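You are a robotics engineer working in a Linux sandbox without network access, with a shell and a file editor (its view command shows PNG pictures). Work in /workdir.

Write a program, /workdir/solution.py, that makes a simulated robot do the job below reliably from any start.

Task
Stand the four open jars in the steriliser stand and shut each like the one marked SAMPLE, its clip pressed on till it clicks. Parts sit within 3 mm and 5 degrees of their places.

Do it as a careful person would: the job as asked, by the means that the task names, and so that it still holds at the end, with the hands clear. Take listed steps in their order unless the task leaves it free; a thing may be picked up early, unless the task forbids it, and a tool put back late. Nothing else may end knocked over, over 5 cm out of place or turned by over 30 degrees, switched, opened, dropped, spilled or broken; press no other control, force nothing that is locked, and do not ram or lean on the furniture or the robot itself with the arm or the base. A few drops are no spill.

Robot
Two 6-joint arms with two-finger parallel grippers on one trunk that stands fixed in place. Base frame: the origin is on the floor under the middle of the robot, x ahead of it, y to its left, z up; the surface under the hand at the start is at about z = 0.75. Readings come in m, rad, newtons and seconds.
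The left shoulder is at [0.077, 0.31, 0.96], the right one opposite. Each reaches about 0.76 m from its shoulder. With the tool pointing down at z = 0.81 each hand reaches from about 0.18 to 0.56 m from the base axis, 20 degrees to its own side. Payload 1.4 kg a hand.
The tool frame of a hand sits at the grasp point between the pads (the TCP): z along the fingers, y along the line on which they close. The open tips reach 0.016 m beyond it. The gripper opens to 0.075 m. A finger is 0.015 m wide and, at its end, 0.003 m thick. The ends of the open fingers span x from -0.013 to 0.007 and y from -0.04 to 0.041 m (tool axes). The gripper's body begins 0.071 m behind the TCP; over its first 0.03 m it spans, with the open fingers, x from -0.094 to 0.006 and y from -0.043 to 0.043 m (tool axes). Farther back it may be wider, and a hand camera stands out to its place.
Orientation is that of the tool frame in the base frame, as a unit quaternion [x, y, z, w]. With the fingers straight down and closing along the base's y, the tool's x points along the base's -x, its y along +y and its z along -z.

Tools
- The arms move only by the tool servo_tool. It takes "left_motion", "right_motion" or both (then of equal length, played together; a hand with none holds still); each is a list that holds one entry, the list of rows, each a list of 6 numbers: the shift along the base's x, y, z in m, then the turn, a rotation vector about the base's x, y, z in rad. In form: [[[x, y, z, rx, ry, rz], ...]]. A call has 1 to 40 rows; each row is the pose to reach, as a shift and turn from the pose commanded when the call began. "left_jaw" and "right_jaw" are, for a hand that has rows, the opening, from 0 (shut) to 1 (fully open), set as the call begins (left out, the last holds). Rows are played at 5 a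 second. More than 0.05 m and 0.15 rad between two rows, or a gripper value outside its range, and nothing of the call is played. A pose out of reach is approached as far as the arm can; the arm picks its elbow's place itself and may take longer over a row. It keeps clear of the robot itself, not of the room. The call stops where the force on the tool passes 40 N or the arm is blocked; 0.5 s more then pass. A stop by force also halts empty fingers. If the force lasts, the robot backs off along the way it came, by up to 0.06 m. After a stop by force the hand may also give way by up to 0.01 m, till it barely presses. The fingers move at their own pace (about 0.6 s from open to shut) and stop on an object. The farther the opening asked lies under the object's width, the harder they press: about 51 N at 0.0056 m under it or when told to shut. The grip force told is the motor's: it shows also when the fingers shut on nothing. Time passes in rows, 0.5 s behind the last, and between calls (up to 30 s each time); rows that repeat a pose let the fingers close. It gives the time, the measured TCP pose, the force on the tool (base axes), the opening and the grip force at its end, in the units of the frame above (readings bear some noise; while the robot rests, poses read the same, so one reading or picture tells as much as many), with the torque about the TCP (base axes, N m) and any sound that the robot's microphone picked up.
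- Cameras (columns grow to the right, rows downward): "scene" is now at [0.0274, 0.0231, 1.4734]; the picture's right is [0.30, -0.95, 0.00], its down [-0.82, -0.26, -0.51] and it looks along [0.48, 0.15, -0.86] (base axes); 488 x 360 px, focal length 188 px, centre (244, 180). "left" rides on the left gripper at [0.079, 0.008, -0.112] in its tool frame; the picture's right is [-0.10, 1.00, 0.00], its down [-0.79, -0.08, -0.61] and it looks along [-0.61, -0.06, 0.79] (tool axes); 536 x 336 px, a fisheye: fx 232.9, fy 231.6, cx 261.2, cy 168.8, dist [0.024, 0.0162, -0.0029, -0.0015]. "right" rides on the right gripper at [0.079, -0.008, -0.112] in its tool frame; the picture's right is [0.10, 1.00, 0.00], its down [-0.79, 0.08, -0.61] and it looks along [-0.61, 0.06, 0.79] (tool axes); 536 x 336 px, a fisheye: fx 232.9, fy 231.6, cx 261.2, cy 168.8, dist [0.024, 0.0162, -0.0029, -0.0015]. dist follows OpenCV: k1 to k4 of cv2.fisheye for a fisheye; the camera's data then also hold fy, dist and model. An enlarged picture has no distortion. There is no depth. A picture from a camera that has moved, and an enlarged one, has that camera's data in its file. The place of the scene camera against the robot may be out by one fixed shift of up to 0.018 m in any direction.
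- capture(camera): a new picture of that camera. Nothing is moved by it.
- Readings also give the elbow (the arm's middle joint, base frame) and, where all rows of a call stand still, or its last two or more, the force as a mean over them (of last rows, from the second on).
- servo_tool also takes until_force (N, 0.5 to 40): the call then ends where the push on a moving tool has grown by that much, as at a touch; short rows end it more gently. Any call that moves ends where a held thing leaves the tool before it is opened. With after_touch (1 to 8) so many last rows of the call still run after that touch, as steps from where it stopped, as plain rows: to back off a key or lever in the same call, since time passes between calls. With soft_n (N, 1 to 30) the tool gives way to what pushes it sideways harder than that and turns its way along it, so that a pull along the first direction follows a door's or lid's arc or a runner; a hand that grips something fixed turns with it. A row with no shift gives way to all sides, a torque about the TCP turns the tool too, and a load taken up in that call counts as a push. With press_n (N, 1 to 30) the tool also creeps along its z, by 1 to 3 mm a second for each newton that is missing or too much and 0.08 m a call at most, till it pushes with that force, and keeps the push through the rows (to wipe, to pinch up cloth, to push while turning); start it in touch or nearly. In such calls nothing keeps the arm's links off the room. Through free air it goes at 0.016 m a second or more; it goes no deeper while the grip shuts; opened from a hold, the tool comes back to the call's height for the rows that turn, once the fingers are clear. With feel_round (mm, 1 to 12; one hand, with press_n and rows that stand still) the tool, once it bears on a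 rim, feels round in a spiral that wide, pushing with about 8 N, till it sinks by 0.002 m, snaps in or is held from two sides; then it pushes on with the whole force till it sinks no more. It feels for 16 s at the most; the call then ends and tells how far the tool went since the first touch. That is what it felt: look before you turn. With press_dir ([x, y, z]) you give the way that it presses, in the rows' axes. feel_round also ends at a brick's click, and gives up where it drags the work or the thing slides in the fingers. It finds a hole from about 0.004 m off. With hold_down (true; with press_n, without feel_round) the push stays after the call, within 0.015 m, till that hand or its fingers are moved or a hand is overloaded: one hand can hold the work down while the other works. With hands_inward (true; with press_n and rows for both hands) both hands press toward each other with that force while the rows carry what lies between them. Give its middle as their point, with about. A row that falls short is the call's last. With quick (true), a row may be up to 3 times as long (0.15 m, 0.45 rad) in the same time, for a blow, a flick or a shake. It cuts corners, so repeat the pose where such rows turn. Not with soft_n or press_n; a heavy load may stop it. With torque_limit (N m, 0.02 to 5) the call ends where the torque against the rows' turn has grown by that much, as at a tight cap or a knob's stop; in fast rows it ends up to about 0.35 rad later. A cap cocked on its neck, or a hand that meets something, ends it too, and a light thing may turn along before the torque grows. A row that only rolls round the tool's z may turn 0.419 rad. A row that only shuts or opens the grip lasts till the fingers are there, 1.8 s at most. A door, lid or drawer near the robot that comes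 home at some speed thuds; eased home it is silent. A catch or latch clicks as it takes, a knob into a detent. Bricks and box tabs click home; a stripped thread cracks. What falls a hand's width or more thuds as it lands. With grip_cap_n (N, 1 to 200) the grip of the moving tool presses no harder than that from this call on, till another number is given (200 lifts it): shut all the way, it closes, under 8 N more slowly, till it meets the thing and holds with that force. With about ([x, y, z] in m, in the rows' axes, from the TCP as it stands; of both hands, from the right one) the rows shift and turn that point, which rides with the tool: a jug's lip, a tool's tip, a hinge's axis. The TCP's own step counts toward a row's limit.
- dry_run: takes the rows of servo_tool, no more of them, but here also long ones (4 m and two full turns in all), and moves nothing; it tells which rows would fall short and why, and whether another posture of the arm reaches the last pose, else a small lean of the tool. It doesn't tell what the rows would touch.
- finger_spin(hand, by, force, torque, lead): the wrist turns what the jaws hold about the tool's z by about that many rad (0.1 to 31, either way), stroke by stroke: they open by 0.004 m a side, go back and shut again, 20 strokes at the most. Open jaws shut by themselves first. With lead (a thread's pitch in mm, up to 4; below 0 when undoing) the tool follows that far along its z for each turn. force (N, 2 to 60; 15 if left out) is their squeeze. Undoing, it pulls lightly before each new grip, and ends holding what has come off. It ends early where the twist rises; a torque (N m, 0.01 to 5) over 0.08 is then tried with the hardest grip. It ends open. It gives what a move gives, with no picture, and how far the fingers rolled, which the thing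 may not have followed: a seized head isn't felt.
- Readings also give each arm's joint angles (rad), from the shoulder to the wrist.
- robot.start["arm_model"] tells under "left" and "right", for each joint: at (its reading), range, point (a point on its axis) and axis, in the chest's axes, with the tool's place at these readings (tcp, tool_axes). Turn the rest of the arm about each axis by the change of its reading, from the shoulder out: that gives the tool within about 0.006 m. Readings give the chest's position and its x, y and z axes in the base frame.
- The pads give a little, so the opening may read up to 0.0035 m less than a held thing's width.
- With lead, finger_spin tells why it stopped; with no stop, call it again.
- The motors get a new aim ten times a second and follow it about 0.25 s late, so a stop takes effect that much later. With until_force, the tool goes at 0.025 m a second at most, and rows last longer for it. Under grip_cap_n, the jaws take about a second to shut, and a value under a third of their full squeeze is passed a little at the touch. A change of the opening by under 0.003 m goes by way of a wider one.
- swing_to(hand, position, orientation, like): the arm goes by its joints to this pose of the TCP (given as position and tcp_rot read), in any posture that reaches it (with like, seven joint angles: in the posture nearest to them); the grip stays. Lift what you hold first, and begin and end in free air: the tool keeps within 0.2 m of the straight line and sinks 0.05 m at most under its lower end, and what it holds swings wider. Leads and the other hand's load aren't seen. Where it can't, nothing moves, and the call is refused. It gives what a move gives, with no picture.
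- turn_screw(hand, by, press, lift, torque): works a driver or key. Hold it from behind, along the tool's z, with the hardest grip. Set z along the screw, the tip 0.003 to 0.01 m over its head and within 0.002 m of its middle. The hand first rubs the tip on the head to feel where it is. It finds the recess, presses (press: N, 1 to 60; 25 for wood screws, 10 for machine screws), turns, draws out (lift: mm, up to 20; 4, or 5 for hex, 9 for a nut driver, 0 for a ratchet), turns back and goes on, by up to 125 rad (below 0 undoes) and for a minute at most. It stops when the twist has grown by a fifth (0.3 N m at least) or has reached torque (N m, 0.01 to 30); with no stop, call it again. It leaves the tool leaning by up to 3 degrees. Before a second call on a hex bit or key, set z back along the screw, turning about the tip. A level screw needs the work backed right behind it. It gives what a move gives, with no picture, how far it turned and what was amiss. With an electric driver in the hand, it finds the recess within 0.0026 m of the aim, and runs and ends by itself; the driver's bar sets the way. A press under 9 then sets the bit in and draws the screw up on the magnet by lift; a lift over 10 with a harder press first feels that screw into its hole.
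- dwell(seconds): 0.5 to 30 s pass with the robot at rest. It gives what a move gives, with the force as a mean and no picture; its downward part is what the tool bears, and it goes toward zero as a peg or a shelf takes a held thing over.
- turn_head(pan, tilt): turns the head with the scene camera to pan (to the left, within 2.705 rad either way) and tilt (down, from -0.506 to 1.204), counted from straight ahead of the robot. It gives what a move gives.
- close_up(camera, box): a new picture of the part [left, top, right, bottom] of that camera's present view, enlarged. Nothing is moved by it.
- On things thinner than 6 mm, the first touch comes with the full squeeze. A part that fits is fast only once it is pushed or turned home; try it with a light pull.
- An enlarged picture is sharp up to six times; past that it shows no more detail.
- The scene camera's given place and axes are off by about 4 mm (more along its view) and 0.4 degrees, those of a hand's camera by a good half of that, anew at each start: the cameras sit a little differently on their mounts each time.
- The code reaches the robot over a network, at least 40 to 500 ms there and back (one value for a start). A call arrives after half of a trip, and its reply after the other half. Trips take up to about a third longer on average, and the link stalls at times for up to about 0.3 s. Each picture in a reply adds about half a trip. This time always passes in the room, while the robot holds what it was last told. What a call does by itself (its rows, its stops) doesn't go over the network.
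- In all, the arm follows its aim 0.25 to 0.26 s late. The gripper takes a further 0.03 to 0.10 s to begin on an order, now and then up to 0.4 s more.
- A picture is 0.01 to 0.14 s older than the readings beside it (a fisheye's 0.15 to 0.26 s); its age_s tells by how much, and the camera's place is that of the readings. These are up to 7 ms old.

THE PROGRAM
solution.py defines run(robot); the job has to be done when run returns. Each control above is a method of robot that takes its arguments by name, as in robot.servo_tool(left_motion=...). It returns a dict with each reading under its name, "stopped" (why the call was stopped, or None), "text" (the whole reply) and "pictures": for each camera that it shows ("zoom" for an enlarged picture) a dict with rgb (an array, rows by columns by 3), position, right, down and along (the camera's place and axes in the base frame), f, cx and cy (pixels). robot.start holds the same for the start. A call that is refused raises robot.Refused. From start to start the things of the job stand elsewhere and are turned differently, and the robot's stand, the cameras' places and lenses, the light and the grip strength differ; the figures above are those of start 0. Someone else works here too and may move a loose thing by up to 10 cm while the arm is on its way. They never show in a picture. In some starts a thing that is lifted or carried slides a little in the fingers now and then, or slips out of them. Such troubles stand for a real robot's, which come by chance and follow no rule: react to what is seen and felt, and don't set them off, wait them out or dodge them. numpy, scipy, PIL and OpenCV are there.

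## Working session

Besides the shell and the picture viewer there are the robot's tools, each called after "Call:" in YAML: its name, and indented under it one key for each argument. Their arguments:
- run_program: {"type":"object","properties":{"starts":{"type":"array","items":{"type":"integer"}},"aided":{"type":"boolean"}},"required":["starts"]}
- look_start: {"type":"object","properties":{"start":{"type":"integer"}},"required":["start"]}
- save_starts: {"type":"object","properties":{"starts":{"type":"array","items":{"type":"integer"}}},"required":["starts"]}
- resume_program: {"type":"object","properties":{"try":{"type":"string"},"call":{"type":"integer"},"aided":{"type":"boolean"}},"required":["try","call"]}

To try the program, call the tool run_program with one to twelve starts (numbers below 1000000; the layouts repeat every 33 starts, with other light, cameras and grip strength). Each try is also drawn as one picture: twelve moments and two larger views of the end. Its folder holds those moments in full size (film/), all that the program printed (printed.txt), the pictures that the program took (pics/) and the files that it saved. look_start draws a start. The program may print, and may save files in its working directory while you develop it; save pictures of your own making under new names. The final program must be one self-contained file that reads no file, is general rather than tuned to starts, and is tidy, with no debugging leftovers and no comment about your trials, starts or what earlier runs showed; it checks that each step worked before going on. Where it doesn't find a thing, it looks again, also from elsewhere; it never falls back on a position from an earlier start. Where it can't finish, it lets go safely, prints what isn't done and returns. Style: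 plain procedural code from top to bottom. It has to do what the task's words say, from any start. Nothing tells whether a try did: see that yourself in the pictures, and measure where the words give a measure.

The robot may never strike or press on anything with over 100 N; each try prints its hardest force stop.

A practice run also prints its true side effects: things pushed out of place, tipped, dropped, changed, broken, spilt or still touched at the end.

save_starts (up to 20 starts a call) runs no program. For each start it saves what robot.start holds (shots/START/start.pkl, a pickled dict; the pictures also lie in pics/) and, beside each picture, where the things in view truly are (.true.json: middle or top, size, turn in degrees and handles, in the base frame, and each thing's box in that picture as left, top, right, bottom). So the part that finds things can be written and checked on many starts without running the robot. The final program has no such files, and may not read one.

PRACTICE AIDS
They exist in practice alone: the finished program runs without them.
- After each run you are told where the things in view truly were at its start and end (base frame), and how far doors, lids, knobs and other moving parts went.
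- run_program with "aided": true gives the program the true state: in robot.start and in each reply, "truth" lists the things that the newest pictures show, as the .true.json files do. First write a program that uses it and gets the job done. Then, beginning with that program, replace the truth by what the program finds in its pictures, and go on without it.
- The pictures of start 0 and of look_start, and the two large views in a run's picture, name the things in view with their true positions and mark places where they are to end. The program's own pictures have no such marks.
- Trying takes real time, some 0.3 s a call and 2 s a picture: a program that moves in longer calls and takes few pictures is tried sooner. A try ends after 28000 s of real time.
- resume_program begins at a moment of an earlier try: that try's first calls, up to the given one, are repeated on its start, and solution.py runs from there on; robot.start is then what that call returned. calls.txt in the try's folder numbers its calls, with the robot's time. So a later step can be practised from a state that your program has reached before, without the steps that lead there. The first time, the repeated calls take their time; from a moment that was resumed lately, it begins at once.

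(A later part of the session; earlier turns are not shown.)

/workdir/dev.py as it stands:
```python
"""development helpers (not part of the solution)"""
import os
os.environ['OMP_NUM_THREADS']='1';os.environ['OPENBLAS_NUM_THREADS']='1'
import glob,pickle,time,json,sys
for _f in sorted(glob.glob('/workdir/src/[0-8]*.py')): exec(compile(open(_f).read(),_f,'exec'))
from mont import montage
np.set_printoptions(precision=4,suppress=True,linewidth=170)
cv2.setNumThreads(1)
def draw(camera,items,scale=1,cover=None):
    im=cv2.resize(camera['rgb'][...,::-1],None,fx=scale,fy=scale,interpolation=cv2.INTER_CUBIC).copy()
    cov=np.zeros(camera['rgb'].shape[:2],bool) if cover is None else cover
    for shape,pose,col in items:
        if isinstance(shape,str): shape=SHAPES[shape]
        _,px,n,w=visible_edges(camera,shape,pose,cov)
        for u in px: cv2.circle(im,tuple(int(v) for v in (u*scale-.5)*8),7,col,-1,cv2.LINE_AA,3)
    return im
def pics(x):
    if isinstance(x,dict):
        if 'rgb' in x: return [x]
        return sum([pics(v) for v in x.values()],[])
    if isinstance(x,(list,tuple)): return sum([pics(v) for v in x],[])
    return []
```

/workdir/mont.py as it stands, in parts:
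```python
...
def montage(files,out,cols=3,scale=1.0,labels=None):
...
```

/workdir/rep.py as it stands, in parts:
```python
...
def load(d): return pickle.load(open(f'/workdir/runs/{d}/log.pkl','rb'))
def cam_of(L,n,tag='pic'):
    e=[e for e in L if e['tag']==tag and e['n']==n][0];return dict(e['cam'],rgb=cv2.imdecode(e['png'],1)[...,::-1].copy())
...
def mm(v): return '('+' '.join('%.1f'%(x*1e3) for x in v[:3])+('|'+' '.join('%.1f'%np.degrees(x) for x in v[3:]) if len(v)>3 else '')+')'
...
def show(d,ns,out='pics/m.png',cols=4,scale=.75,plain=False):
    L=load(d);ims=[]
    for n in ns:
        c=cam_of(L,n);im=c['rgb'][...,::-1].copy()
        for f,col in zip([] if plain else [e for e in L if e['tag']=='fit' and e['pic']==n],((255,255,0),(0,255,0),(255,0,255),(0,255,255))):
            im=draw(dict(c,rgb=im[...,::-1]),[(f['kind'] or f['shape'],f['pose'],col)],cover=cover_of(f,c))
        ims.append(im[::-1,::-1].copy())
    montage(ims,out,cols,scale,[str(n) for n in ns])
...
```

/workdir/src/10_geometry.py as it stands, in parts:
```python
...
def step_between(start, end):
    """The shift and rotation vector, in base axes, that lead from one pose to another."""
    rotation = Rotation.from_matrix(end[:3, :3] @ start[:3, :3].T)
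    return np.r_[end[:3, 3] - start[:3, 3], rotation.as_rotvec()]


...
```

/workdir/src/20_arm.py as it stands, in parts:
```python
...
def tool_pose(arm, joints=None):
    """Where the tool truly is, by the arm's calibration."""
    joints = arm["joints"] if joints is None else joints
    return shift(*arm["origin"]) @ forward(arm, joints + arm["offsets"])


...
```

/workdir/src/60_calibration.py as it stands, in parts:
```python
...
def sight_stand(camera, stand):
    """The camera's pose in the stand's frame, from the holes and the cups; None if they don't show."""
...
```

```bash
cd /workdir; python3 rep.py 017_start18 4 8; python3 rep.py 017_start20 0 3
```

```text
#4 n157 t348 ring left 5° [510. 479. 776.]->[466.  65. 830.] SEAT cost 0.1 cpu 0
  fit159 refit ring 0.87 (-2.1 1.7 0.8|0.0 0.1 -0.4)
  creep (0.8 1.6 -32.5) (1.1 -0.2 -4.1) (2.2 0.7 -0.9) (-0.3 -0.8 -1.2) rot [-0.   0.4 -0.2]
  took True 53.6
  fit167 held_part ring 0.26 (-0.6 0.6 0.2|-0.8 -1.5 -0.8)
  creep (2.2 -1.0 -22.7) (2.1 -1.4 -2.6) (-0.2 0.3 -2.3) (0.3 0.0 0.2) rot [0.7 1.  0. ]
  creep (0.3 0.0 -9.3) (0.3 -0.3 -5.1) (0.3 -0.5 -4.6) (0.5 0.0 -4.2) (0.2 -0.3 -4.1) rot [ 0.5  0.6 -0.1]
  creep (0.2 -0.3 -8.1) (-0.0 -0.4 -8.6) (0.1 -0.1 -8.1) rot [ 0.6  0.5 -0.1]
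  fit180 refit ring 0.36 (-2.4 3.4 -0.6|1.7 4.5 -0.5)
  put False (465.6 65.2 836.6)

#5 n187 t404 ring left 5° [435. 479. 776.]->[466.  65. 830.] SEAT cost 0.1 cpu 0
  fit189 refit ring 0.86 (-2.2 1.5 0.2|0.5 0.3 0.2)
  creep (-2.7 2.4 -34.8) (0.9 0.7 -5.8) (1.5 1.6 2.7) (1.0 -0.8 2.7) rot [ 0.3 -0.4 -0.5]
  took True 51.8
  fit197 held_part ring 0.18 (0.2 -0.2 0.4|-0.4 -1.2 0.1)
  creep (0.0 0.3 -23.3) (0.0 -0.2 -5.4) (-0.0 -0.0 -0.8) rot [0.4 0.6 0. ]
  creep (-0.0 -0.0 -10.3) (-0.0 -0.2 -5.0) (-0.1 -0.3 -4.6) (-0.1 0.4 -4.2) (-0.2 0.5 -4.2) rot [0.2 0.1 0.1]
  creep (-0.2 0.5 -8.2) (-0.3 0.5 -8.5) (0.0 0.7 -8.0) rot [0.1 0.1 0.1]
  fit209 refit ring 0.35 (-0.0 0.9 -0.2|-2.0 -5.5 0.2)
  put False (465.7 64.4 836.5)

#6 n216 t460 ring left 5° [432. 478. 776.]->[466.  65. 830.] SEAT cost 0.1 cpu 0
  fit218 refit ring 0.85 (-2.0 1.6 0.0|0.5 0.5 0.5)
  creep (-1.7 2.9 -35.2) (-0.7 0.8 -6.0) (1.4 -0.2 -1.2) rot [-0.   0.3 -0.1]
  took True 50.0
  fit225 held_part ring 0.22 (-1.7 1.0 -2.3|0.1 0.3 0.1)
  creep (0.8 1.9 -23.5) (-0.3 0.1 -6.9) (0.9 1.4 -0.8) (-0.5 -1.0 -1.0) (0.5 -0.6 1.1) rot [ 0.7  0.2 -0.2]
  creep (0.5 -0.6 -8.4) (0.9 -1.2 -4.9) (1.0 -0.7 -4.5) (0.7 -1.3 -4.3) (0.5 -0.7 -4.2) rot [ 0.5 -0.2 -0.5]
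  creep (0.5 -0.7 -8.2) (0.2 -0.8 -8.7) (0.1 -0.8 -8.2) rot [ 0.6 -0.1 -0.5]
  fit239 refit ring 0.38 (-1.5 2.4 -0.1|1.8 4.0 1.4)
  put False (465.6 65.9 836.7)

#7 n246 t516 ring left 5° [432. 479. 776.]->[466.  65. 830.] SEAT cost 0.1 cpu 0
  fit248 refit ring 0.87 (-2.3 1.5 0.2|0.2 0.3 0.0)
  creep (-2.1 3.4 -35.3) (1.2 0.3 -5.2) (-0.4 -0.1 -1.9) (-2.1 -1.0 -0.3) (-1.6 -0.4 0.7) (-0.1 -0.2 3.4) rot [ 0.1 -0.  -0.7]
  took True 47.0
  fit258 held_part ring 0.24 (0.3 -0.1 -0.7|-1.0 -1.8 -0.3)
  creep (0.9 0.1 -21.7) (-0.3 1.3 -6.6) (-1.0 1.1 -2.0) (0.8 0.1 1.3) rot [0.6 0.7 0. ]
  creep (0.8 0.1 -8.2) (1.3 -0.5 -4.6) (1.4 -0.4 -4.2) (1.1 -0.5 -4.2) (1.2 -0.2 -4.2) rot [0.3 0.3 0. ]
  creep (1.2 -0.2 -8.2) (0.8 -0.6 -8.6) (0.9 -0.3 -8.1) rot [ 0.3  0.3 -0. ]
  fit271 refit ring 0.36 (0.6 -1.3 -0.5|-2.9 -4.7 1.6)
  put False (464.8 65.3 836.6)

#8 n278 t576 ring left 5° [431. 478. 776.]->[466.  65. 830.] SEAT cost 0.1 cpu 0
  fit280 refit ring 0.86 (-1.9 1.5 -0.1|0.5 0.4 -0.2)
  creep (-0.8 1.1 -35.7) (1.5 1.8 -5.6) (-0.2 -0.6 0.5) rot [-0.2  0.4 -0.1]
  took True 53.6
  fit287 held_part ring 0.20 (-0.9 0.6 0.1|-0.4 -1.0 -0.2)
  creep (0.8 0.9 -23.0) (1.4 0.8 -3.3) (-2.6 -0.0 -2.4) (-1.2 0.6 1.3) (-1.4 0.6 1.0) (-1.1 0.8 1.3) (-1.2 0.5 1.2) rot [ 0.7  0.7 -0.1]
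  creep (-1.2 0.5 -8.3) (-2.0 1.0 -4.7) (-2.1 0.8 -4.4) (-1.9 1.3 -4.2) (-2.0 1.2 -4.1) rot [ 0.7  0.5 -0.2]
  creep (-2.0 1.2 -8.1) (-2.1 1.7 -8.7) (-1.9 1.5 -8.1) rot [ 0.6  0.4 -0.2]
  fit303 refit ring 0.35 (-2.3 -0.5 -1.1|-3.5 -4.5 1.3)
  put False (467.6 63.6 836.6)
  fit13 mount_by_fingertips None 0.93 (0.7 1.5 1.0|0.0 0.0 0.0)
  fit26 mount_by_fingertips None 0.93 (-0.3 2.0 -1.9|0.0 0.0 0.0)

#0 n42 t121 jar left 29° [499. 234. 761.]->[556. -16. 765.] SEAT cost 1.9 cpu 2
  fit44 refit jar 0.55 (-0.5 1.9 -1.1|1.3 -0.9 -0.1)
  creep (1.0 -0.2 -40.8) (1.0 -0.1 -5.7) (-1.7 0.5 -0.4) (-1.3 0.4 1.4) rot [ 0.1 -0.6 -0.1]
  took True 56.8
  fit51 held_part jar 0.60 (-0.6 0.5 1.7|-0.1 -0.8 0.0)
  fit51 stack_axis cup 0.39 (0.2 -0.5 0.6|0.0 0.0 0.0)
  creep (3.3 -2.3 -16.4) (2.1 -1.4 -3.1) (0.4 0.4 -3.2) (-2.2 1.5 -3.8) (1.0 -0.5 7.1) (0.7 -0.2 6.8) rot [0.9 1.3 0. ]
  creep (0.7 -0.2 -15.2) (-0.6 0.7 -9.7) (1.0 -0.4 1.4) (0.5 -0.1 0.6) rot [ 0.6  0.7 -0. ]
  creep (0.5 -0.1 -3.4) (-0.7 0.5 -2.9) (-0.5 0.8 -2.8) rot [ 0.7  0.9 -0. ]
  fit65 refit jar 0.53 (-0.1 0.8 3.3|0.5 0.5 1.4)
  put False (556.1 -16.5 770.8)

#1 n73 t180 jar right 25° [556. -17. 771.]->[556. -16. 765.] SEAT cost 4.3 cpu 2
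  fit76 refit jar 0.20 (-1.5 -3.9 0.2|0.9 3.3 0.2)
  took False 74.9

#2 n84 t203 jar right 25° [560. -16. 763.]->[556. -16. 765.] SEAT cost 4.4 cpu 2
  fit87 refit jar 0.21 (2.2 -2.4 -0.3|0.2 -1.1 0.2)
  took False 74.9

#3 n95 t234 jar right 25° [560. -16. 763.]->[556. -16. 765.] SEAT cost 4.4 cpu 2
  fit98 refit jar 0.23 (-6.4 -2.7 0.7|-2.1 6.1 -0.4)
  took False 74.9
```

```bash
cd /workdir && python3 -c "
from rep import *
L=load('017_start18');ns=[e['n'] for e in L if e['tag']=='pic' and 157<e['n']<262];print(ns)
show('017_start18',[165,223,256,177],'pics/a.png',cols=4,scale=.65,plain=True)
show('017_start20',[51,65,76,87],'pics/b.png',cols=4,scale=.65)
montage(['pics/a.png','pics/b.png'],'pics/m.png',1)
L=load('017_start20');a,w=pickle.loads([e for e in L if e['tag']=='state'][0]['state'])
for x in a: print(x['offsets'],x['origin'])
print([(e['n'],e['cam']['name']) for e in L if e['tag']=='pic'][:16])
"
```

```text
[159, 165, 167, 177, 180, 189, 195, 197, 206, 209, 218, 223, 225, 236, 239, 248, 256, 258]
[-0.0008  0.0036  0.0018  0.0376  0.017  -0.0262] [ 0.0104 -0.0146 -0.0002]
[-0.0028  0.0191 -0.014   0.1012 -0.0077  0.062 ] [ 0.0201 -0.013  -0.0036]
[(13, 'left'), (14, 'left'), (16, 'left'), (18, 'left'), (20, 'left'), (22, 'left'), (26, 'right'), (27, 'right'), (29, 'right'), (31, 'right'), (33, 'right'), (35, 'right'), (44, 'left'), (51, 'left'), (62, 'left'), (65, 'left')]
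```

View /workdir/pics/m.png

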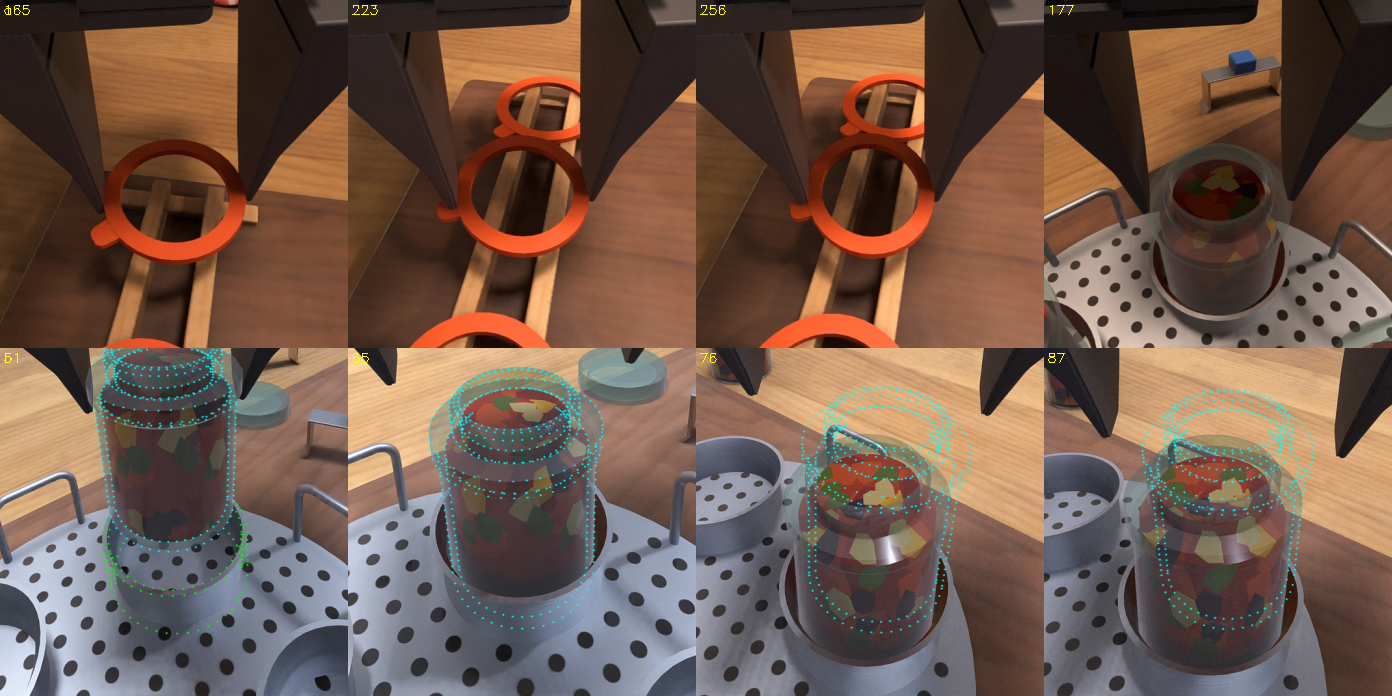

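```bash
cd /workdir && cat > t23.py <<'E'
from rep import *
for d in sys.argv[1:]:
    L=load(d);arms,w=pickle.loads([e for e in L if e['tag']=='state'][0]['state']);A={a['name']:a for a in arms};stand=w['stand']
    print(d,[(a['offsets']*1e3).round() for a in arms]);k=0
    n0=[e for e in L if e['tag']=='state'][0]['n']
    for e in L:
        if e['tag']=='play': q=e['joints']
        if e['tag']=='pic':
            c=cam_of(L,e['n']);a=A[c['name']];seen=sight_stand(c,stand)
            if seen is None: continue
            T=tool_pose(a,q);true=stand@seen@np.linalg.inv(a['mount'])
            print(e['n'],c['name'][0],'cal' if e['n']<n0 else '   ',q.round(2),'stand',mm(step_between(stand,T@a['mount']@np.linalg.inv(seen))),'tcp',mm(step_between(T,true)[:3]))
            k+=1
            if k>17: break
E
python3 t23.py 017_start20
```

```text
017_start20 [array([ -1.,   4.,   2.,  38.,  17., -26.]), array([ -3.,  19., -14., 101.,  -8.,  62.])]
13 l cal [-0.54  0.47  1.43  0.95  0.    0.  ] stand (-0.3 -0.2 0.1|-0.1 0.0 -0.1) tcp (0.0 -0.2 -0.1)
14 l cal [-0.54  0.47  1.43  0.95  0.    0.  ] stand (-0.4 0.0 0.1|-0.0 0.1 -0.2) tcp (0.1 -0.4 -0.2)
16 l cal [-0.12  0.17  1.86  0.85 -0.49 -1.05] stand (-0.5 -0.1 -1.5|0.0 0.0 -0.0) tcp (0.3 0.2 1.3)
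18 l cal [-0.94  0.36  1.68  0.7   0.65  0.96] stand (-0.1 0.7 1.7|-0.1 0.2 0.2) tcp (-0.7 -0.4 -2.3)
20 l cal [-0.54 -0.03  2.2   0.22  0.    0.  ] stand (1.1 -0.4 0.9|-0.1 -0.1 0.1) tcp (-0.7 0.3 -0.6)
22 l cal [-0.29  0.6   0.98  1.38 -0.24 -0.93] stand (0.0 -0.2 -1.1|-0.1 -0.0 -0.2) tcp (-0.3 -0.1 1.3)
26 r cal [ 0.64  0.47  1.43  0.94 -0.    0.  ] stand (-0.6 -0.5 -1.5|0.0 0.1 0.0) tcp (0.3 0.7 1.4)
27 r cal [ 0.64  0.47  1.43  0.94 -0.    0.  ] stand (-0.6 -0.3 -1.0|0.1 0.1 0.0) tcp (0.4 0.6 1.0)
29 r cal [0.63 0.94 0.69 1.3  0.19 0.69] stand (2.7 2.7 3.7|0.7 -0.5 0.0) tcp (-1.7 -1.0 -2.5)
31 r cal [ 0.65  0.93  0.66  1.33 -0.2  -0.69] stand (0.6 -0.3 -0.3|-0.1 0.1 0.0) tcp (-1.0 -0.0 0.1)
33 r cal [0.27 0.29 1.69 0.86 0.47 1.  ] stand (-2.1 -1.0 -3.6|-0.0 0.3 0.1) tcp (0.9 1.0 3.0)
35 r cal [ 1.    0.3   1.69  0.87 -0.48 -1.  ] stand (-0.2 0.0 1.8|0.1 0.1 -0.2) tcp (0.1 -0.5 -2.1)
144 r     [ 0.55  0.9   0.96  0.71  0.02 -0.11] stand (0.1 0.6 -1.8|0.1 -0.1 -0.3) tcp (0.4 -0.1 1.8)
150 r     [ 0.55  0.92  0.91  0.75  0.02 -0.11] stand (1.3 -0.2 -0.8|0.0 -0.3 -0.4) tcp (-0.4 0.5 0.7)
209 l     [-0.67  0.9   0.96  1.05 -0.02 -0.11] stand (0.5 -1.1 2.5|-0.4 -0.1 -0.1) tcp (-0.3 0.4 -2.8)
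234 r     [0.66 0.88 1.   0.97 0.04 0.03] stand (-3.4 -1.6 -1.8|-0.1 0.3 -0.1) tcp (3.0 1.4 1.4)
236 r     [0.66 0.82 1.03 0.96 0.06 0.05] stand (-0.6 1.1 -0.8|0.3 -0.1 -0.1) tcp (0.8 -0.6 1.2)
242 r     [0.66 0.83 1.02 0.97 0.05 0.03] stand (-0.7 0.6 0.3|0.2 -0.1 -0.1) tcp (1.1 -0.2 0.1)
```

```bash
cd /workdir && cat > /tmp/v.py <<'E'
import sys; sys.path.insert(0,'/workdir')
from rep import *
L=load('017_start20')
for e in L:
    if e['tag']=='play' and (22<e['n']<37 or 72<e['n']<88 or 142<e['n']<145): print(e['n'],e['t'],e['by'],e['rows'],e['joints'].round(2),(e['lag']*1e3).round(),mm(e['tip'][:3,3]))
    if e['tag']=='pic' and e['n'] in (76,87,144): print(e['n'],e['cam']['f'],e['cam']['centre'])
E
python3 /tmp/v.py; sed -n 72,78p runs/017_start20/calls.txt; ls runs/017_start20/pics | wc -l; python3 t23.py 017_start18 015_start3 | grep -v "^[0-9]* l    "
```

```text
24 74.1 arrive 42 [ 1.05 -0.03  1.76  1.36 -0.02 -0.02] [  7.  21.  14. -25. -20.  15.] (180.0 480.0 1001.4)
25 82.1 arrive 37 [ 0.64  0.47  1.43  0.94 -0.    0.  ] [ 10.  25.   8. -22. -17.  12.] (396.3 -51.3 929.5)
28 89.1 arrive 29 [0.63 0.94 0.69 1.3  0.19 0.69] [ 10.  23. -28.   1. -18.  12.] (466.6 -31.0 910.6)
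30 96.7 arrive 33 [ 0.65  0.93  0.66  1.33 -0.2  -0.69] [  7.  29.  -0. -19. -16.  17.] (462.8 -33.0 920.8)
32 104.7 arrive 34 [0.27 0.29 1.69 0.86 0.47 1.  ] [  8.  27.  10. -20. -16.  15.] (428.2 -175.4 922.3)
34 112.7 arrive 34 [ 1.    0.3   1.69  0.87 -0.48 -1.  ] [ 10.  19.  17. -25. -17.  12.] (316.5 -27.1 923.0)
36 121.5 arrive 38 [-1.02 -0.15  1.86  1.31  0.01 -0.04] [ 10.  21.   7. -17. -16.  15.] (179.9 -480.3 1000.8)
75 193.4 arrive 42 [ 0.55  0.94  0.89  0.74  0.03 -0.09] [  8.  -1.  28. -26. -20.  12.] (552.2 -17.5 866.0)
76 672.8 [264.2 530.1]
78 203.7 arrive 44 [-1.02 -0.15  1.86  1.32  0.01 -0.04] [  8.  16.  16. -24. -18.  15.] (179.8 -479.3 1001.4)
86 224.3 arrive 42 [ 0.56  0.94  0.98  0.65  0.   -0.11] [ 10. -22.  17. -19. -18.  16.] (551.2 -20.9 845.1)
87 676.9 [254.6 465.4]
143 377.0 arrive 22 [ 0.55  0.9   0.96  0.71  0.02 -0.11] [  8.  33.  -6. -11. -16.  16.] (547.9 -20.5 871.3)
144 687.6 [259.  581.5]
72 180.6 s close_up
73 180.7 s close_up
74 188.6 s servo_tool
75 193.4 s servo_tool
76 193.4 s close_up
77 198.7 s servo_tool
78 203.7 s servo_tool
332
017_start18 [array([-5., -0., -1., 39., 30., 23.]), array([  0.,   7.,  -4.,  31., -19.,  -4.])]
13 l cal [-0.48  0.    1.78  1.07 -0.   -0.  ] stand (0.3 -0.5 -0.4|-0.0 0.1 -0.1) tcp (-0.7 0.2 0.4)
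14 l cal [-0.48  0.    1.78  1.07 -0.   -0.  ] stand (0.4 -0.2 -0.4|0.0 0.1 -0.1) tcp (-0.7 0.1 0.3)
16 l cal [-1.05  0.    2.1   0.77  0.71  1.17] stand (0.7 0.3 1.3|0.0 -0.1 0.1) tcp (-0.6 0.0 -1.1)
18 l cal [ 0.09  0.    2.1   0.78 -0.71 -1.17] stand (-0.4 0.1 -0.1|0.0 0.0 0.0) tcp (0.5 -0.1 0.0)
20 l cal [-0.23  0.59  0.99  1.38 -0.24 -0.93] stand (0.0 0.0 -0.4|-0.1 -0.1 -0.1) tcp (0.2 -0.2 0.4)
22 l cal [-0.65  0.59  1.25  1.3  -0.    0.87] stand (-0.8 -0.3 -0.2|-0.1 0.1 0.0) tcp (0.4 -0.1 -0.1)
25 r cal [0.85 0.47 1.42 0.96 0.1  0.34] stand (-0.0 -0.0 -0.4|0.0 0.0 0.0) tcp (-0.0 0.2 0.5)
26 r cal [0.85 0.47 1.42 0.96 0.1  0.34] stand (-0.3 -0.2 -0.4|0.0 0.0 0.0) tcp (0.2 0.3 0.4)
28 r cal [ 1.13  0.77  0.98  1.06 -0.44 -0.9 ] stand (0.2 -0.1 1.0|0.2 0.1 -0.0) tcp (-0.4 0.4 -1.1)
30 r cal [ 0.91 -0.01  2.09  0.57 -0.21 -0.35] stand (0.3 -0.2 0.2|-0.1 0.1 -0.1) tcp (-0.2 -0.3 -0.7)
32 r cal [0.85 0.93 0.66 1.33 0.19 0.68] stand (0.3 0.3 0.1|0.2 -0.1 0.1) tcp (-0.2 0.1 -0.0)
34 r cal [0.49 0.3  1.7  0.85 0.47 0.99] stand (-0.5 0.2 -1.0|-0.0 -0.0 0.1) tcp (0.4 -0.3 0.9)
015_start3 [array([ -6.,   1.,  -0., -11.,  34., -21.]), array([ -3.,   7.,   1., -43., -20.,  -2.])]
13 l cal [-0.47  0.01  1.78  1.07  0.    0.01] stand (0.5 -0.4 -0.4|-0.1 -0.0 -0.0) tcp (-0.5 0.2 0.4)
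14 l cal [-0.47  0.01  1.78  1.07  0.    0.01] stand (0.4 -0.3 -0.3|-0.0 -0.0 -0.1) tcp (-0.4 0.1 0.4)
16 l cal [ 0.15 -0.19  2.21  0.98 -0.53 -1.28] stand (-0.0 0.2 -0.4|0.1 0.0 0.0) tcp (-0.0 0.1 0.1)
18 l cal [-1.04  0.    2.09  0.77  0.71  1.16] stand (0.6 0.2 1.3|-0.0 -0.0 0.2) tcp (-0.7 0.3 -1.3)
20 l cal [-0.2   0.41  1.26  1.3  -0.24 -0.95] stand (-0.3 -0.2 -0.8|-0.1 -0.0 -0.1) tcp (0.4 -0.3 1.0)
22 l cal [-0.65  0.58  1.26  1.29  0.    0.88] stand (-0.7 0.1 0.3|-0.1 0.1 -0.1) tcp (0.4 -0.5 -0.6)
25 r cal [ 0.87  0.46  1.44  0.94 -0.   -0.  ] stand (0.5 0.3 0.1|0.1 -0.0 0.0) tcp (-0.5 -0.1 0.0)
26 r cal [ 0.87  0.46  1.44  0.94 -0.   -0.  ] stand (0.0 -0.1 -0.1|0.0 0.1 0.0) tcp (-0.2 0.1 -0.0)
28 r cal [ 0.88  0.92  0.68  1.32 -0.19 -0.68] stand (-0.3 -0.6 0.6|-0.0 0.1 0.2) tcp (-0.1 0.6 -0.6)
30 r cal [0.86 0.94 0.65 1.33 0.19 0.68] stand (-0.1 0.5 0.6|0.2 0.0 0.1) tcp (0.1 0.2 -0.6)
32 r cal [0.5  0.3  1.7  0.85 0.47 1.  ] stand (-0.5 0.0 -2.7|-0.1 -0.0 0.0) tcp (0.5 -0.3 2.5)
34 r cal [ 0.95  0.15  2.    0.29 -0.29 -0.32] stand (1.0 0.1 0.6|0.1 0.1 -0.4) tcp (-0.6 -0.3 -0.5)
```

```bash
cd /workdir && ls && wc -l src/*.py
```

```text
build.sh
dev.py
exp
k0.py
lst.py
mkresume.py
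mont.py
ortho.py
ov.py
pics
plan.py
rep.py
runs
shots
solution.py
src
start0
t1.py
t10.py
t11.py
t12.py
t13.py
t14.py
t15.py
t16.py
t17.py
t18.py
t19.py
t2.py
t20.py
t21.py
t22.py
t23.py
t2b.py
t3.py
t4.py
t4b.py
t5.py
t6.py
   60 src/10_geometry.py
  193 src/20_arm.py
   55 src/30_camera.py
  165 src/40_shapes.py
   71 src/50_space.py
  124 src/60_calibration.py
  234 src/65_survey.py
  156 src/70_plan.py
  137 src/80_handle.py
   65 src/90_job.py
 1260 total
```

```bash
cd /workdir && cat src/00*.py src/10_geometry.py src/20_arm.py 2>/dev/null
```

```text
"""Stand four jars in the steriliser stand and shut each with a ring, a lid and a clip.

The scene camera finds the parts. Each arm is calibrated on the stand's grid of holes.
The hand cameras measure every part before it is gripped, in the fingers, and once it is put down.
Poses are 4 x 4 matrices in the base frame; lengths are in metres and angles in radians.
"""
import cv2
import numpy as np
from scipy.optimize import least_squares
from scipy.spatial import cKDTree
from scipy.spatial.transform import Rotation

# ---------------------------------------------------------------- poses

DOWN = np.diag([-1.0, 1.0, -1.0, 1.0])


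def shift(x=0.0, y=0.0, z=0.0):
    pose = np.eye(4)
    pose[:3, 3] = x, y, z
    return pose


def turn(axis, angle):
    i, j = {"x": (1, 2), "y": (2, 0), "z": (0, 1)}[axis]
    pose = np.eye(4)
    pose[i, i] = pose[j, j] = np.cos(angle)
    pose[j, i], pose[i, j] = np.sin(angle), -np.sin(angle)
    return pose


def as_pose(steps):
    """The poses of 6-vectors that hold a shift and a rotation vector."""
    steps = np.array(steps, float)
    poses = np.tile(np.eye(4), steps.shape[:-1] + (1, 1))
    poses[..., :3, :3] = Rotation.from_rotvec(steps[..., 3:]).as_matrix()
    poses[..., :3, 3] = steps[..., :3]
    return poses


def step_between(start, end):
    """The shift and rotation vector, in base axes, that lead from one pose to another."""
    rotation = Rotation.from_matrix(end[:3, :3] @ start[:3, :3].T)
    return np.r_[end[:3, 3] - start[:3, 3], rotation.as_rotvec()]


def moved(poses, points):
    """Points given in the frame of each pose, in the outer frame."""
    return np.asarray(points) @ np.swapaxes(poses[..., :3, :3], -1, -2) + poses[..., None, :3, 3]


def upright(pose):
    """The pose turned about its origin by the least angle that makes its z point up."""
    axis = np.cross(pose[:3, 2], [0, 0, 1])
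    angle = np.arccos(np.clip(pose[2, 2], -1, 1))
    result = as_pose(np.r_[pose[:3, 3], axis * angle / (np.linalg.norm(axis) + 1e-12)])
    result[:3, :3] = result[:3, :3] @ pose[:3, :3]
    return result


# ---------------------------------------------------------------- arms

UPPER_ARM, FOREARM, ELBOW_OFFSET, WRIST_LINK = 0.264, 0.245, 0.06, 0.074
WRIST_TO_TCP = shift(0.044, 0, 0.1663)
JOINT_LOW = np.array([-2.5, -1.5, 0.42, -1.53, -1.5, -2.03])
JOINT_HIGH = np.array([2.5, 2.0, 3.03, 1.53, 1.5, 2.03])
FULL_OPENING = 0.075
# Every joint ends a move turning the same way, so that its friction lag and backlash stay the same.
SENSE = np.array([1, 1, 1, -1, -1, 1])
RUN_UP = np.array([0.012, 0.02, 0.02, 0.025, 0.02, 0.02])
FRICTION_BAND = np.array([0.018, 0.062, 0.042, 0.05, 0.042, 0.036])
LAG_PER_LEVER = np.array([0, 0.045, 0.015, 0, 0, 0])
STIFFNESS = np.array([35.0, 55.0, 45.0, 15.0, 10.0, 10.0])
ELBOW = 2
POSE_WEIGHTS = np.array([1, 1, 1, 0.05, 0.05, 0.03]) * 1000


def new_arm(name, start):
    side = 1 if name == "left" else -1
    arm = {"name": name, "side": side, "base": np.array([0.06, 0.3 * side, 0.96]),
           "origin": np.zeros(3), "offsets": np.zeros(6), "load": 0.0, "tip": np.eye(4),
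           "lag": np.array([0.008, 0.003, 0.008, -0.021, -0.018, 0.014])}
    take_readings(arm, start)
    arm["command"] = arm["joints"].copy()
    arm["mount"] = np.linalg.inv(forward(arm, arm["joints"])) @ camera_of(start["pictures"][name])["pose"]
    arm["lens"] = start["pictures"][name]
    return arm


def forward(arm, joints):
    """The tool pose as the robot reckons it from azimuth, shoulder, elbow, pitch, roll and spin."""
    azimuth, shoulder, elbow, pitch, roll, spin = joints
    return (shift(*arm["base"]) @ turn("z", azimuth) @ shift(x=0.02)
            @ turn("y", shoulder) @ shift(z=UPPER_ARM)
            @ turn("y", elbow - np.pi / 2) @ shift(FOREARM, 0, ELBOW_OFFSET)
            @ turn("y", pitch - np.pi / 2) @ shift(z=-WRIST_LINK)
            @ turn("x", roll) @ turn("z", spin) @ DOWN @ WRIST_TO_TCP)


def tool_pose(arm, joints=None):
    """Where the tool truly is, by the arm's calibration."""
    joints = arm["joints"] if joints is None else joints
    return shift(*arm["origin"]) @ forward(arm, joints + arm["offsets"])


def tip_pose(arm, joints=None):
    """Where the part in the fingers is, or the tool if they are empty."""
    return tool_pose(arm, joints) @ arm["tip"]


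def joints_for(arm, poses):
    """The inverse of tool_pose for a stack of poses; out of reach, the elbow comes out straight."""
    wrists = poses @ np.linalg.inv(WRIST_TO_TCP) @ DOWN
    x, y, z = (wrists[:, :3, 3] - arm["base"] - arm["origin"]).T
    azimuth = np.arctan2(y, x)
    hands = Rotation.from_euler("z", -azimuth[:, None]) * Rotation.from_matrix(wrists[:, :3, :3])
    tilt, roll, spin = hands.as_euler("YXZ").T
    out, up = np.hypot(x, y) - 0.02 + WRIST_LINK * np.sin(tilt), z + WRIST_LINK * np.cos(tilt)
    lower = np.hypot(FOREARM, ELBOW_OFFSET)
    bend = np.arccos(np.clip((out**2 + up**2 - UPPER_ARM**2 - lower**2) / (2 * UPPER_ARM * lower), -1, 1))
    shoulder = np.arctan2(out, up) - np.arctan2(lower * np.sin(bend), UPPER_ARM + lower * np.cos(bend))
    elbow = bend + np.arctan2(ELBOW_OFFSET, FOREARM)
    return np.c_[azimuth, shoulder, elbow, tilt - shoulder - elbow + np.pi, roll, spin] - arm["offsets"]


def room_in_joints(joints):
    return np.minimum(joints - JOINT_LOW, JOINT_HIGH - joints).min(axis=-1)


def tool_jacobian(arm, joints):
    pose = forward(arm, joints)
    return np.array([step_between(pose, forward(arm, joints + step)) for step in np.eye(6) * 1e-5]).T / 1e-5


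def take_readings(arm, reply):
    """Note the opening and the joints; the finer reading of the TCP refines the rounded angles."""
    name, side = arm["name"], arm["side"]
    angles = np.delete(reply[name + "_joint angles"], 2)
    joints = (angles - [0, 0, 0, 0, np.pi / 2, 0]) * [-side, 1, 1, 1, side, side]
    rest = reply[name + "_position"] - forward(arm, joints)[:3, 3]
    levers = tool_jacobian(arm, joints)[:3]
    arm["joints"] = joints + levers.T @ np.linalg.solve(levers @ levers.T + 0.005 * np.eye(3), rest)
    arm["opening"] = reply[name + "_gripper_width"]


def anchor(robot, arm, joints):
    """Command these joints outright, so that later rows count from a known pose."""
    pose = forward(arm, joints)
    reply = robot.swing_to(hand=arm["name"], position=pose[:3, 3].tolist(),
                           orientation=Rotation.from_matrix(pose[:3, :3]).as_quat().tolist())
    arm["command"] = joints
    take_readings(arm, reply)


def eased(arm, waypoints, softness):
    """Rows of joints through the waypoints. Speed builds up and dies down over so many rows,
    because the soft joints overshoot a sudden stop."""
    waypoints = np.array(waypoints)
    poses = [forward(arm, joints) for joints in waypoints]
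    steps = np.array([step_between(*pair) for pair in zip(poses, poses[1:])])
    lengths = np.maximum(np.linalg.norm(steps[:, :3], axis=1) / 0.04, np.linalg.norm(steps[:, 3:], axis=1) / 0.12)
    marks = np.r_[0, np.cumsum(lengths + 1e-6)]
    speeds = np.convolve(np.ones(int(marks[-1]) + 1), np.hanning(softness + 2)[1:-1])
    times = np.cumsum(speeds) / speeds.sum() * marks[-1]
    return list(np.array([np.interp(times, marks, column) for column in waypoints.T]).T)


def play(robot, arm, rows, opening=None, **options):
    """Command these rows of joints, and the opening if one is given; gives the reply."""
    if opening is not None:
        options[arm["name"] + "_jaw"] = float(np.clip(opening / FULL_OPENING, 0, 1))
    for part in np.array_split(np.array(rows), (len(rows) + 39) // 40):
        start = forward(arm, arm["command"])
        options[arm["name"] + "_motion"] = [[step_between(start, forward(arm, row)).tolist() for row in part]]
        reply = robot.servo_tool(**options)
        arm["command"] = part[-1]
        take_readings(arm, reply)
        if reply["stopped"]:
            anchor(robot, arm, np.clip(arm["joints"], JOINT_LOW, JOINT_HIGH))
            break
    return reply


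def one_way_step(arm, joints, target, sense, least):
    """The joint step nearest to the target in which each joint turns in its sense by at least so much.
    The elbow, which moves in jerks, is left out."""
    def step_of(sizes):
        return np.insert(sizes, ELBOW, 0) * sense

    def error(sizes):
        return np.r_[step_between(tip_pose(arm, joints + step_of(sizes)), target) * POSE_WEIGHTS, sizes]

    least = np.delete(least, ELBOW)
    return step_of(least_squares(error, least + 0.005, bounds=(least, np.inf), x_scale=0.01, ftol=1e-4).x)


def hover_joints(arm, target, height):
    """Joints about this high over a target, from which all joints reach it in their sense."""
    joints = joints_for(arm, (target @ np.linalg.inv(arm["tip"]))[None])[0]
    return joints + one_way_step(arm, joints, shift(z=height) @ target, -SENSE, RUN_UP)


def command_for(arm, joints, drive=1.0):
    """The command that leaves the joints here, with the load in hand. A joint's drive is 1 where it comes
    in its sense, -1 where it comes against it, and 0 where it is to stay slack."""
    levers = tool_jacobian(arm, joints)[2]
    return joints + levers * arm["load"] / STIFFNESS + drive * (arm["lag"] - levers * LAG_PER_LEVER)


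def arrive(robot, arm, joints, rows=(), **options):
    """Go, after the given rows, to these joints with a short run-up, and learn how far they lag."""
    aim = command_for(arm, joints)
    behind, taut, aim = np.clip([aim - SENSE * (RUN_UP + FRICTION_BAND * share) for share in (1, 0.3)] + [aim],
                                JOINT_LOW - [0, 0, 0.1, 0, 0, 0], JOINT_HIGH)
    rows = [arm["command"], *rows]
    rows += eased(arm, [rows[-1], behind], 6) + [taut] + eased(arm, [taut, aim], 4) + [aim]
    stopped = play(robot, arm, rows[1:], **options)["stopped"]
    if not stopped:
        arm["lag"] = arm["lag"] + np.clip(aim - command_for(arm, arm["joints"]), -0.02, 0.02) * 0.4
    return not stopped


def creep(robot, arm, target, tolerance, tries=6):
    """Come down on the target from a hover and nudge the tip till it is there; gives what is left."""
    extra = np.zeros(6)
    for _ in range(tries):
        miss = step_between(tip_pose(arm), target)[:3]
        if np.linalg.norm(miss[:2]) < tolerance and miss[2] > -0.0012:
            break
        far = miss[2] < -0.015
        aim = shift(z=0.006 if far else max(0.0004, -miss[2] * 0.1) if miss[2] < 0 else -miss[2]) @ target
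        step = one_way_step(arm, arm["joints"], aim, SENSE, np.zeros(6))
        driven = np.abs(step) > 0.001
        drive = np.where(driven, 1, np.insert(np.full(5, 0.4), ELBOW, 0))
        command = command_for(arm, arm["joints"] + step, drive) + extra * driven
        if play(robot, arm, eased(arm, [arm["command"], command], 9 if far else 5))["stopped"]:
            break
        extra[driven] = np.clip(command - command_for(arm, arm["joints"]), -0.02, 0.02)[driven]
    return step_between(tip_pose(arm), target)[:3]


def rise(robot, arm, height):
    """Go straight up, after taking up the friction of the joints that turn back."""
    step = one_way_step(arm, arm["joints"], shift(z=height) @ tip_pose(arm), -SENSE, np.zeros(6))
    taut = command_for(arm, arm["joints"], np.where(np.abs(step) > 0.002, -1, 0))
    play(robot, arm, eased(arm, [arm["command"], taut], 2) + eased(arm, [taut, taut + step], 5))


def set_jaws(robot, arm, opening, **options):
    """Open or shut the fingers where they are; gives the reply."""
    return play(robot, arm, [arm["command"]] * 5, opening, **options)
```

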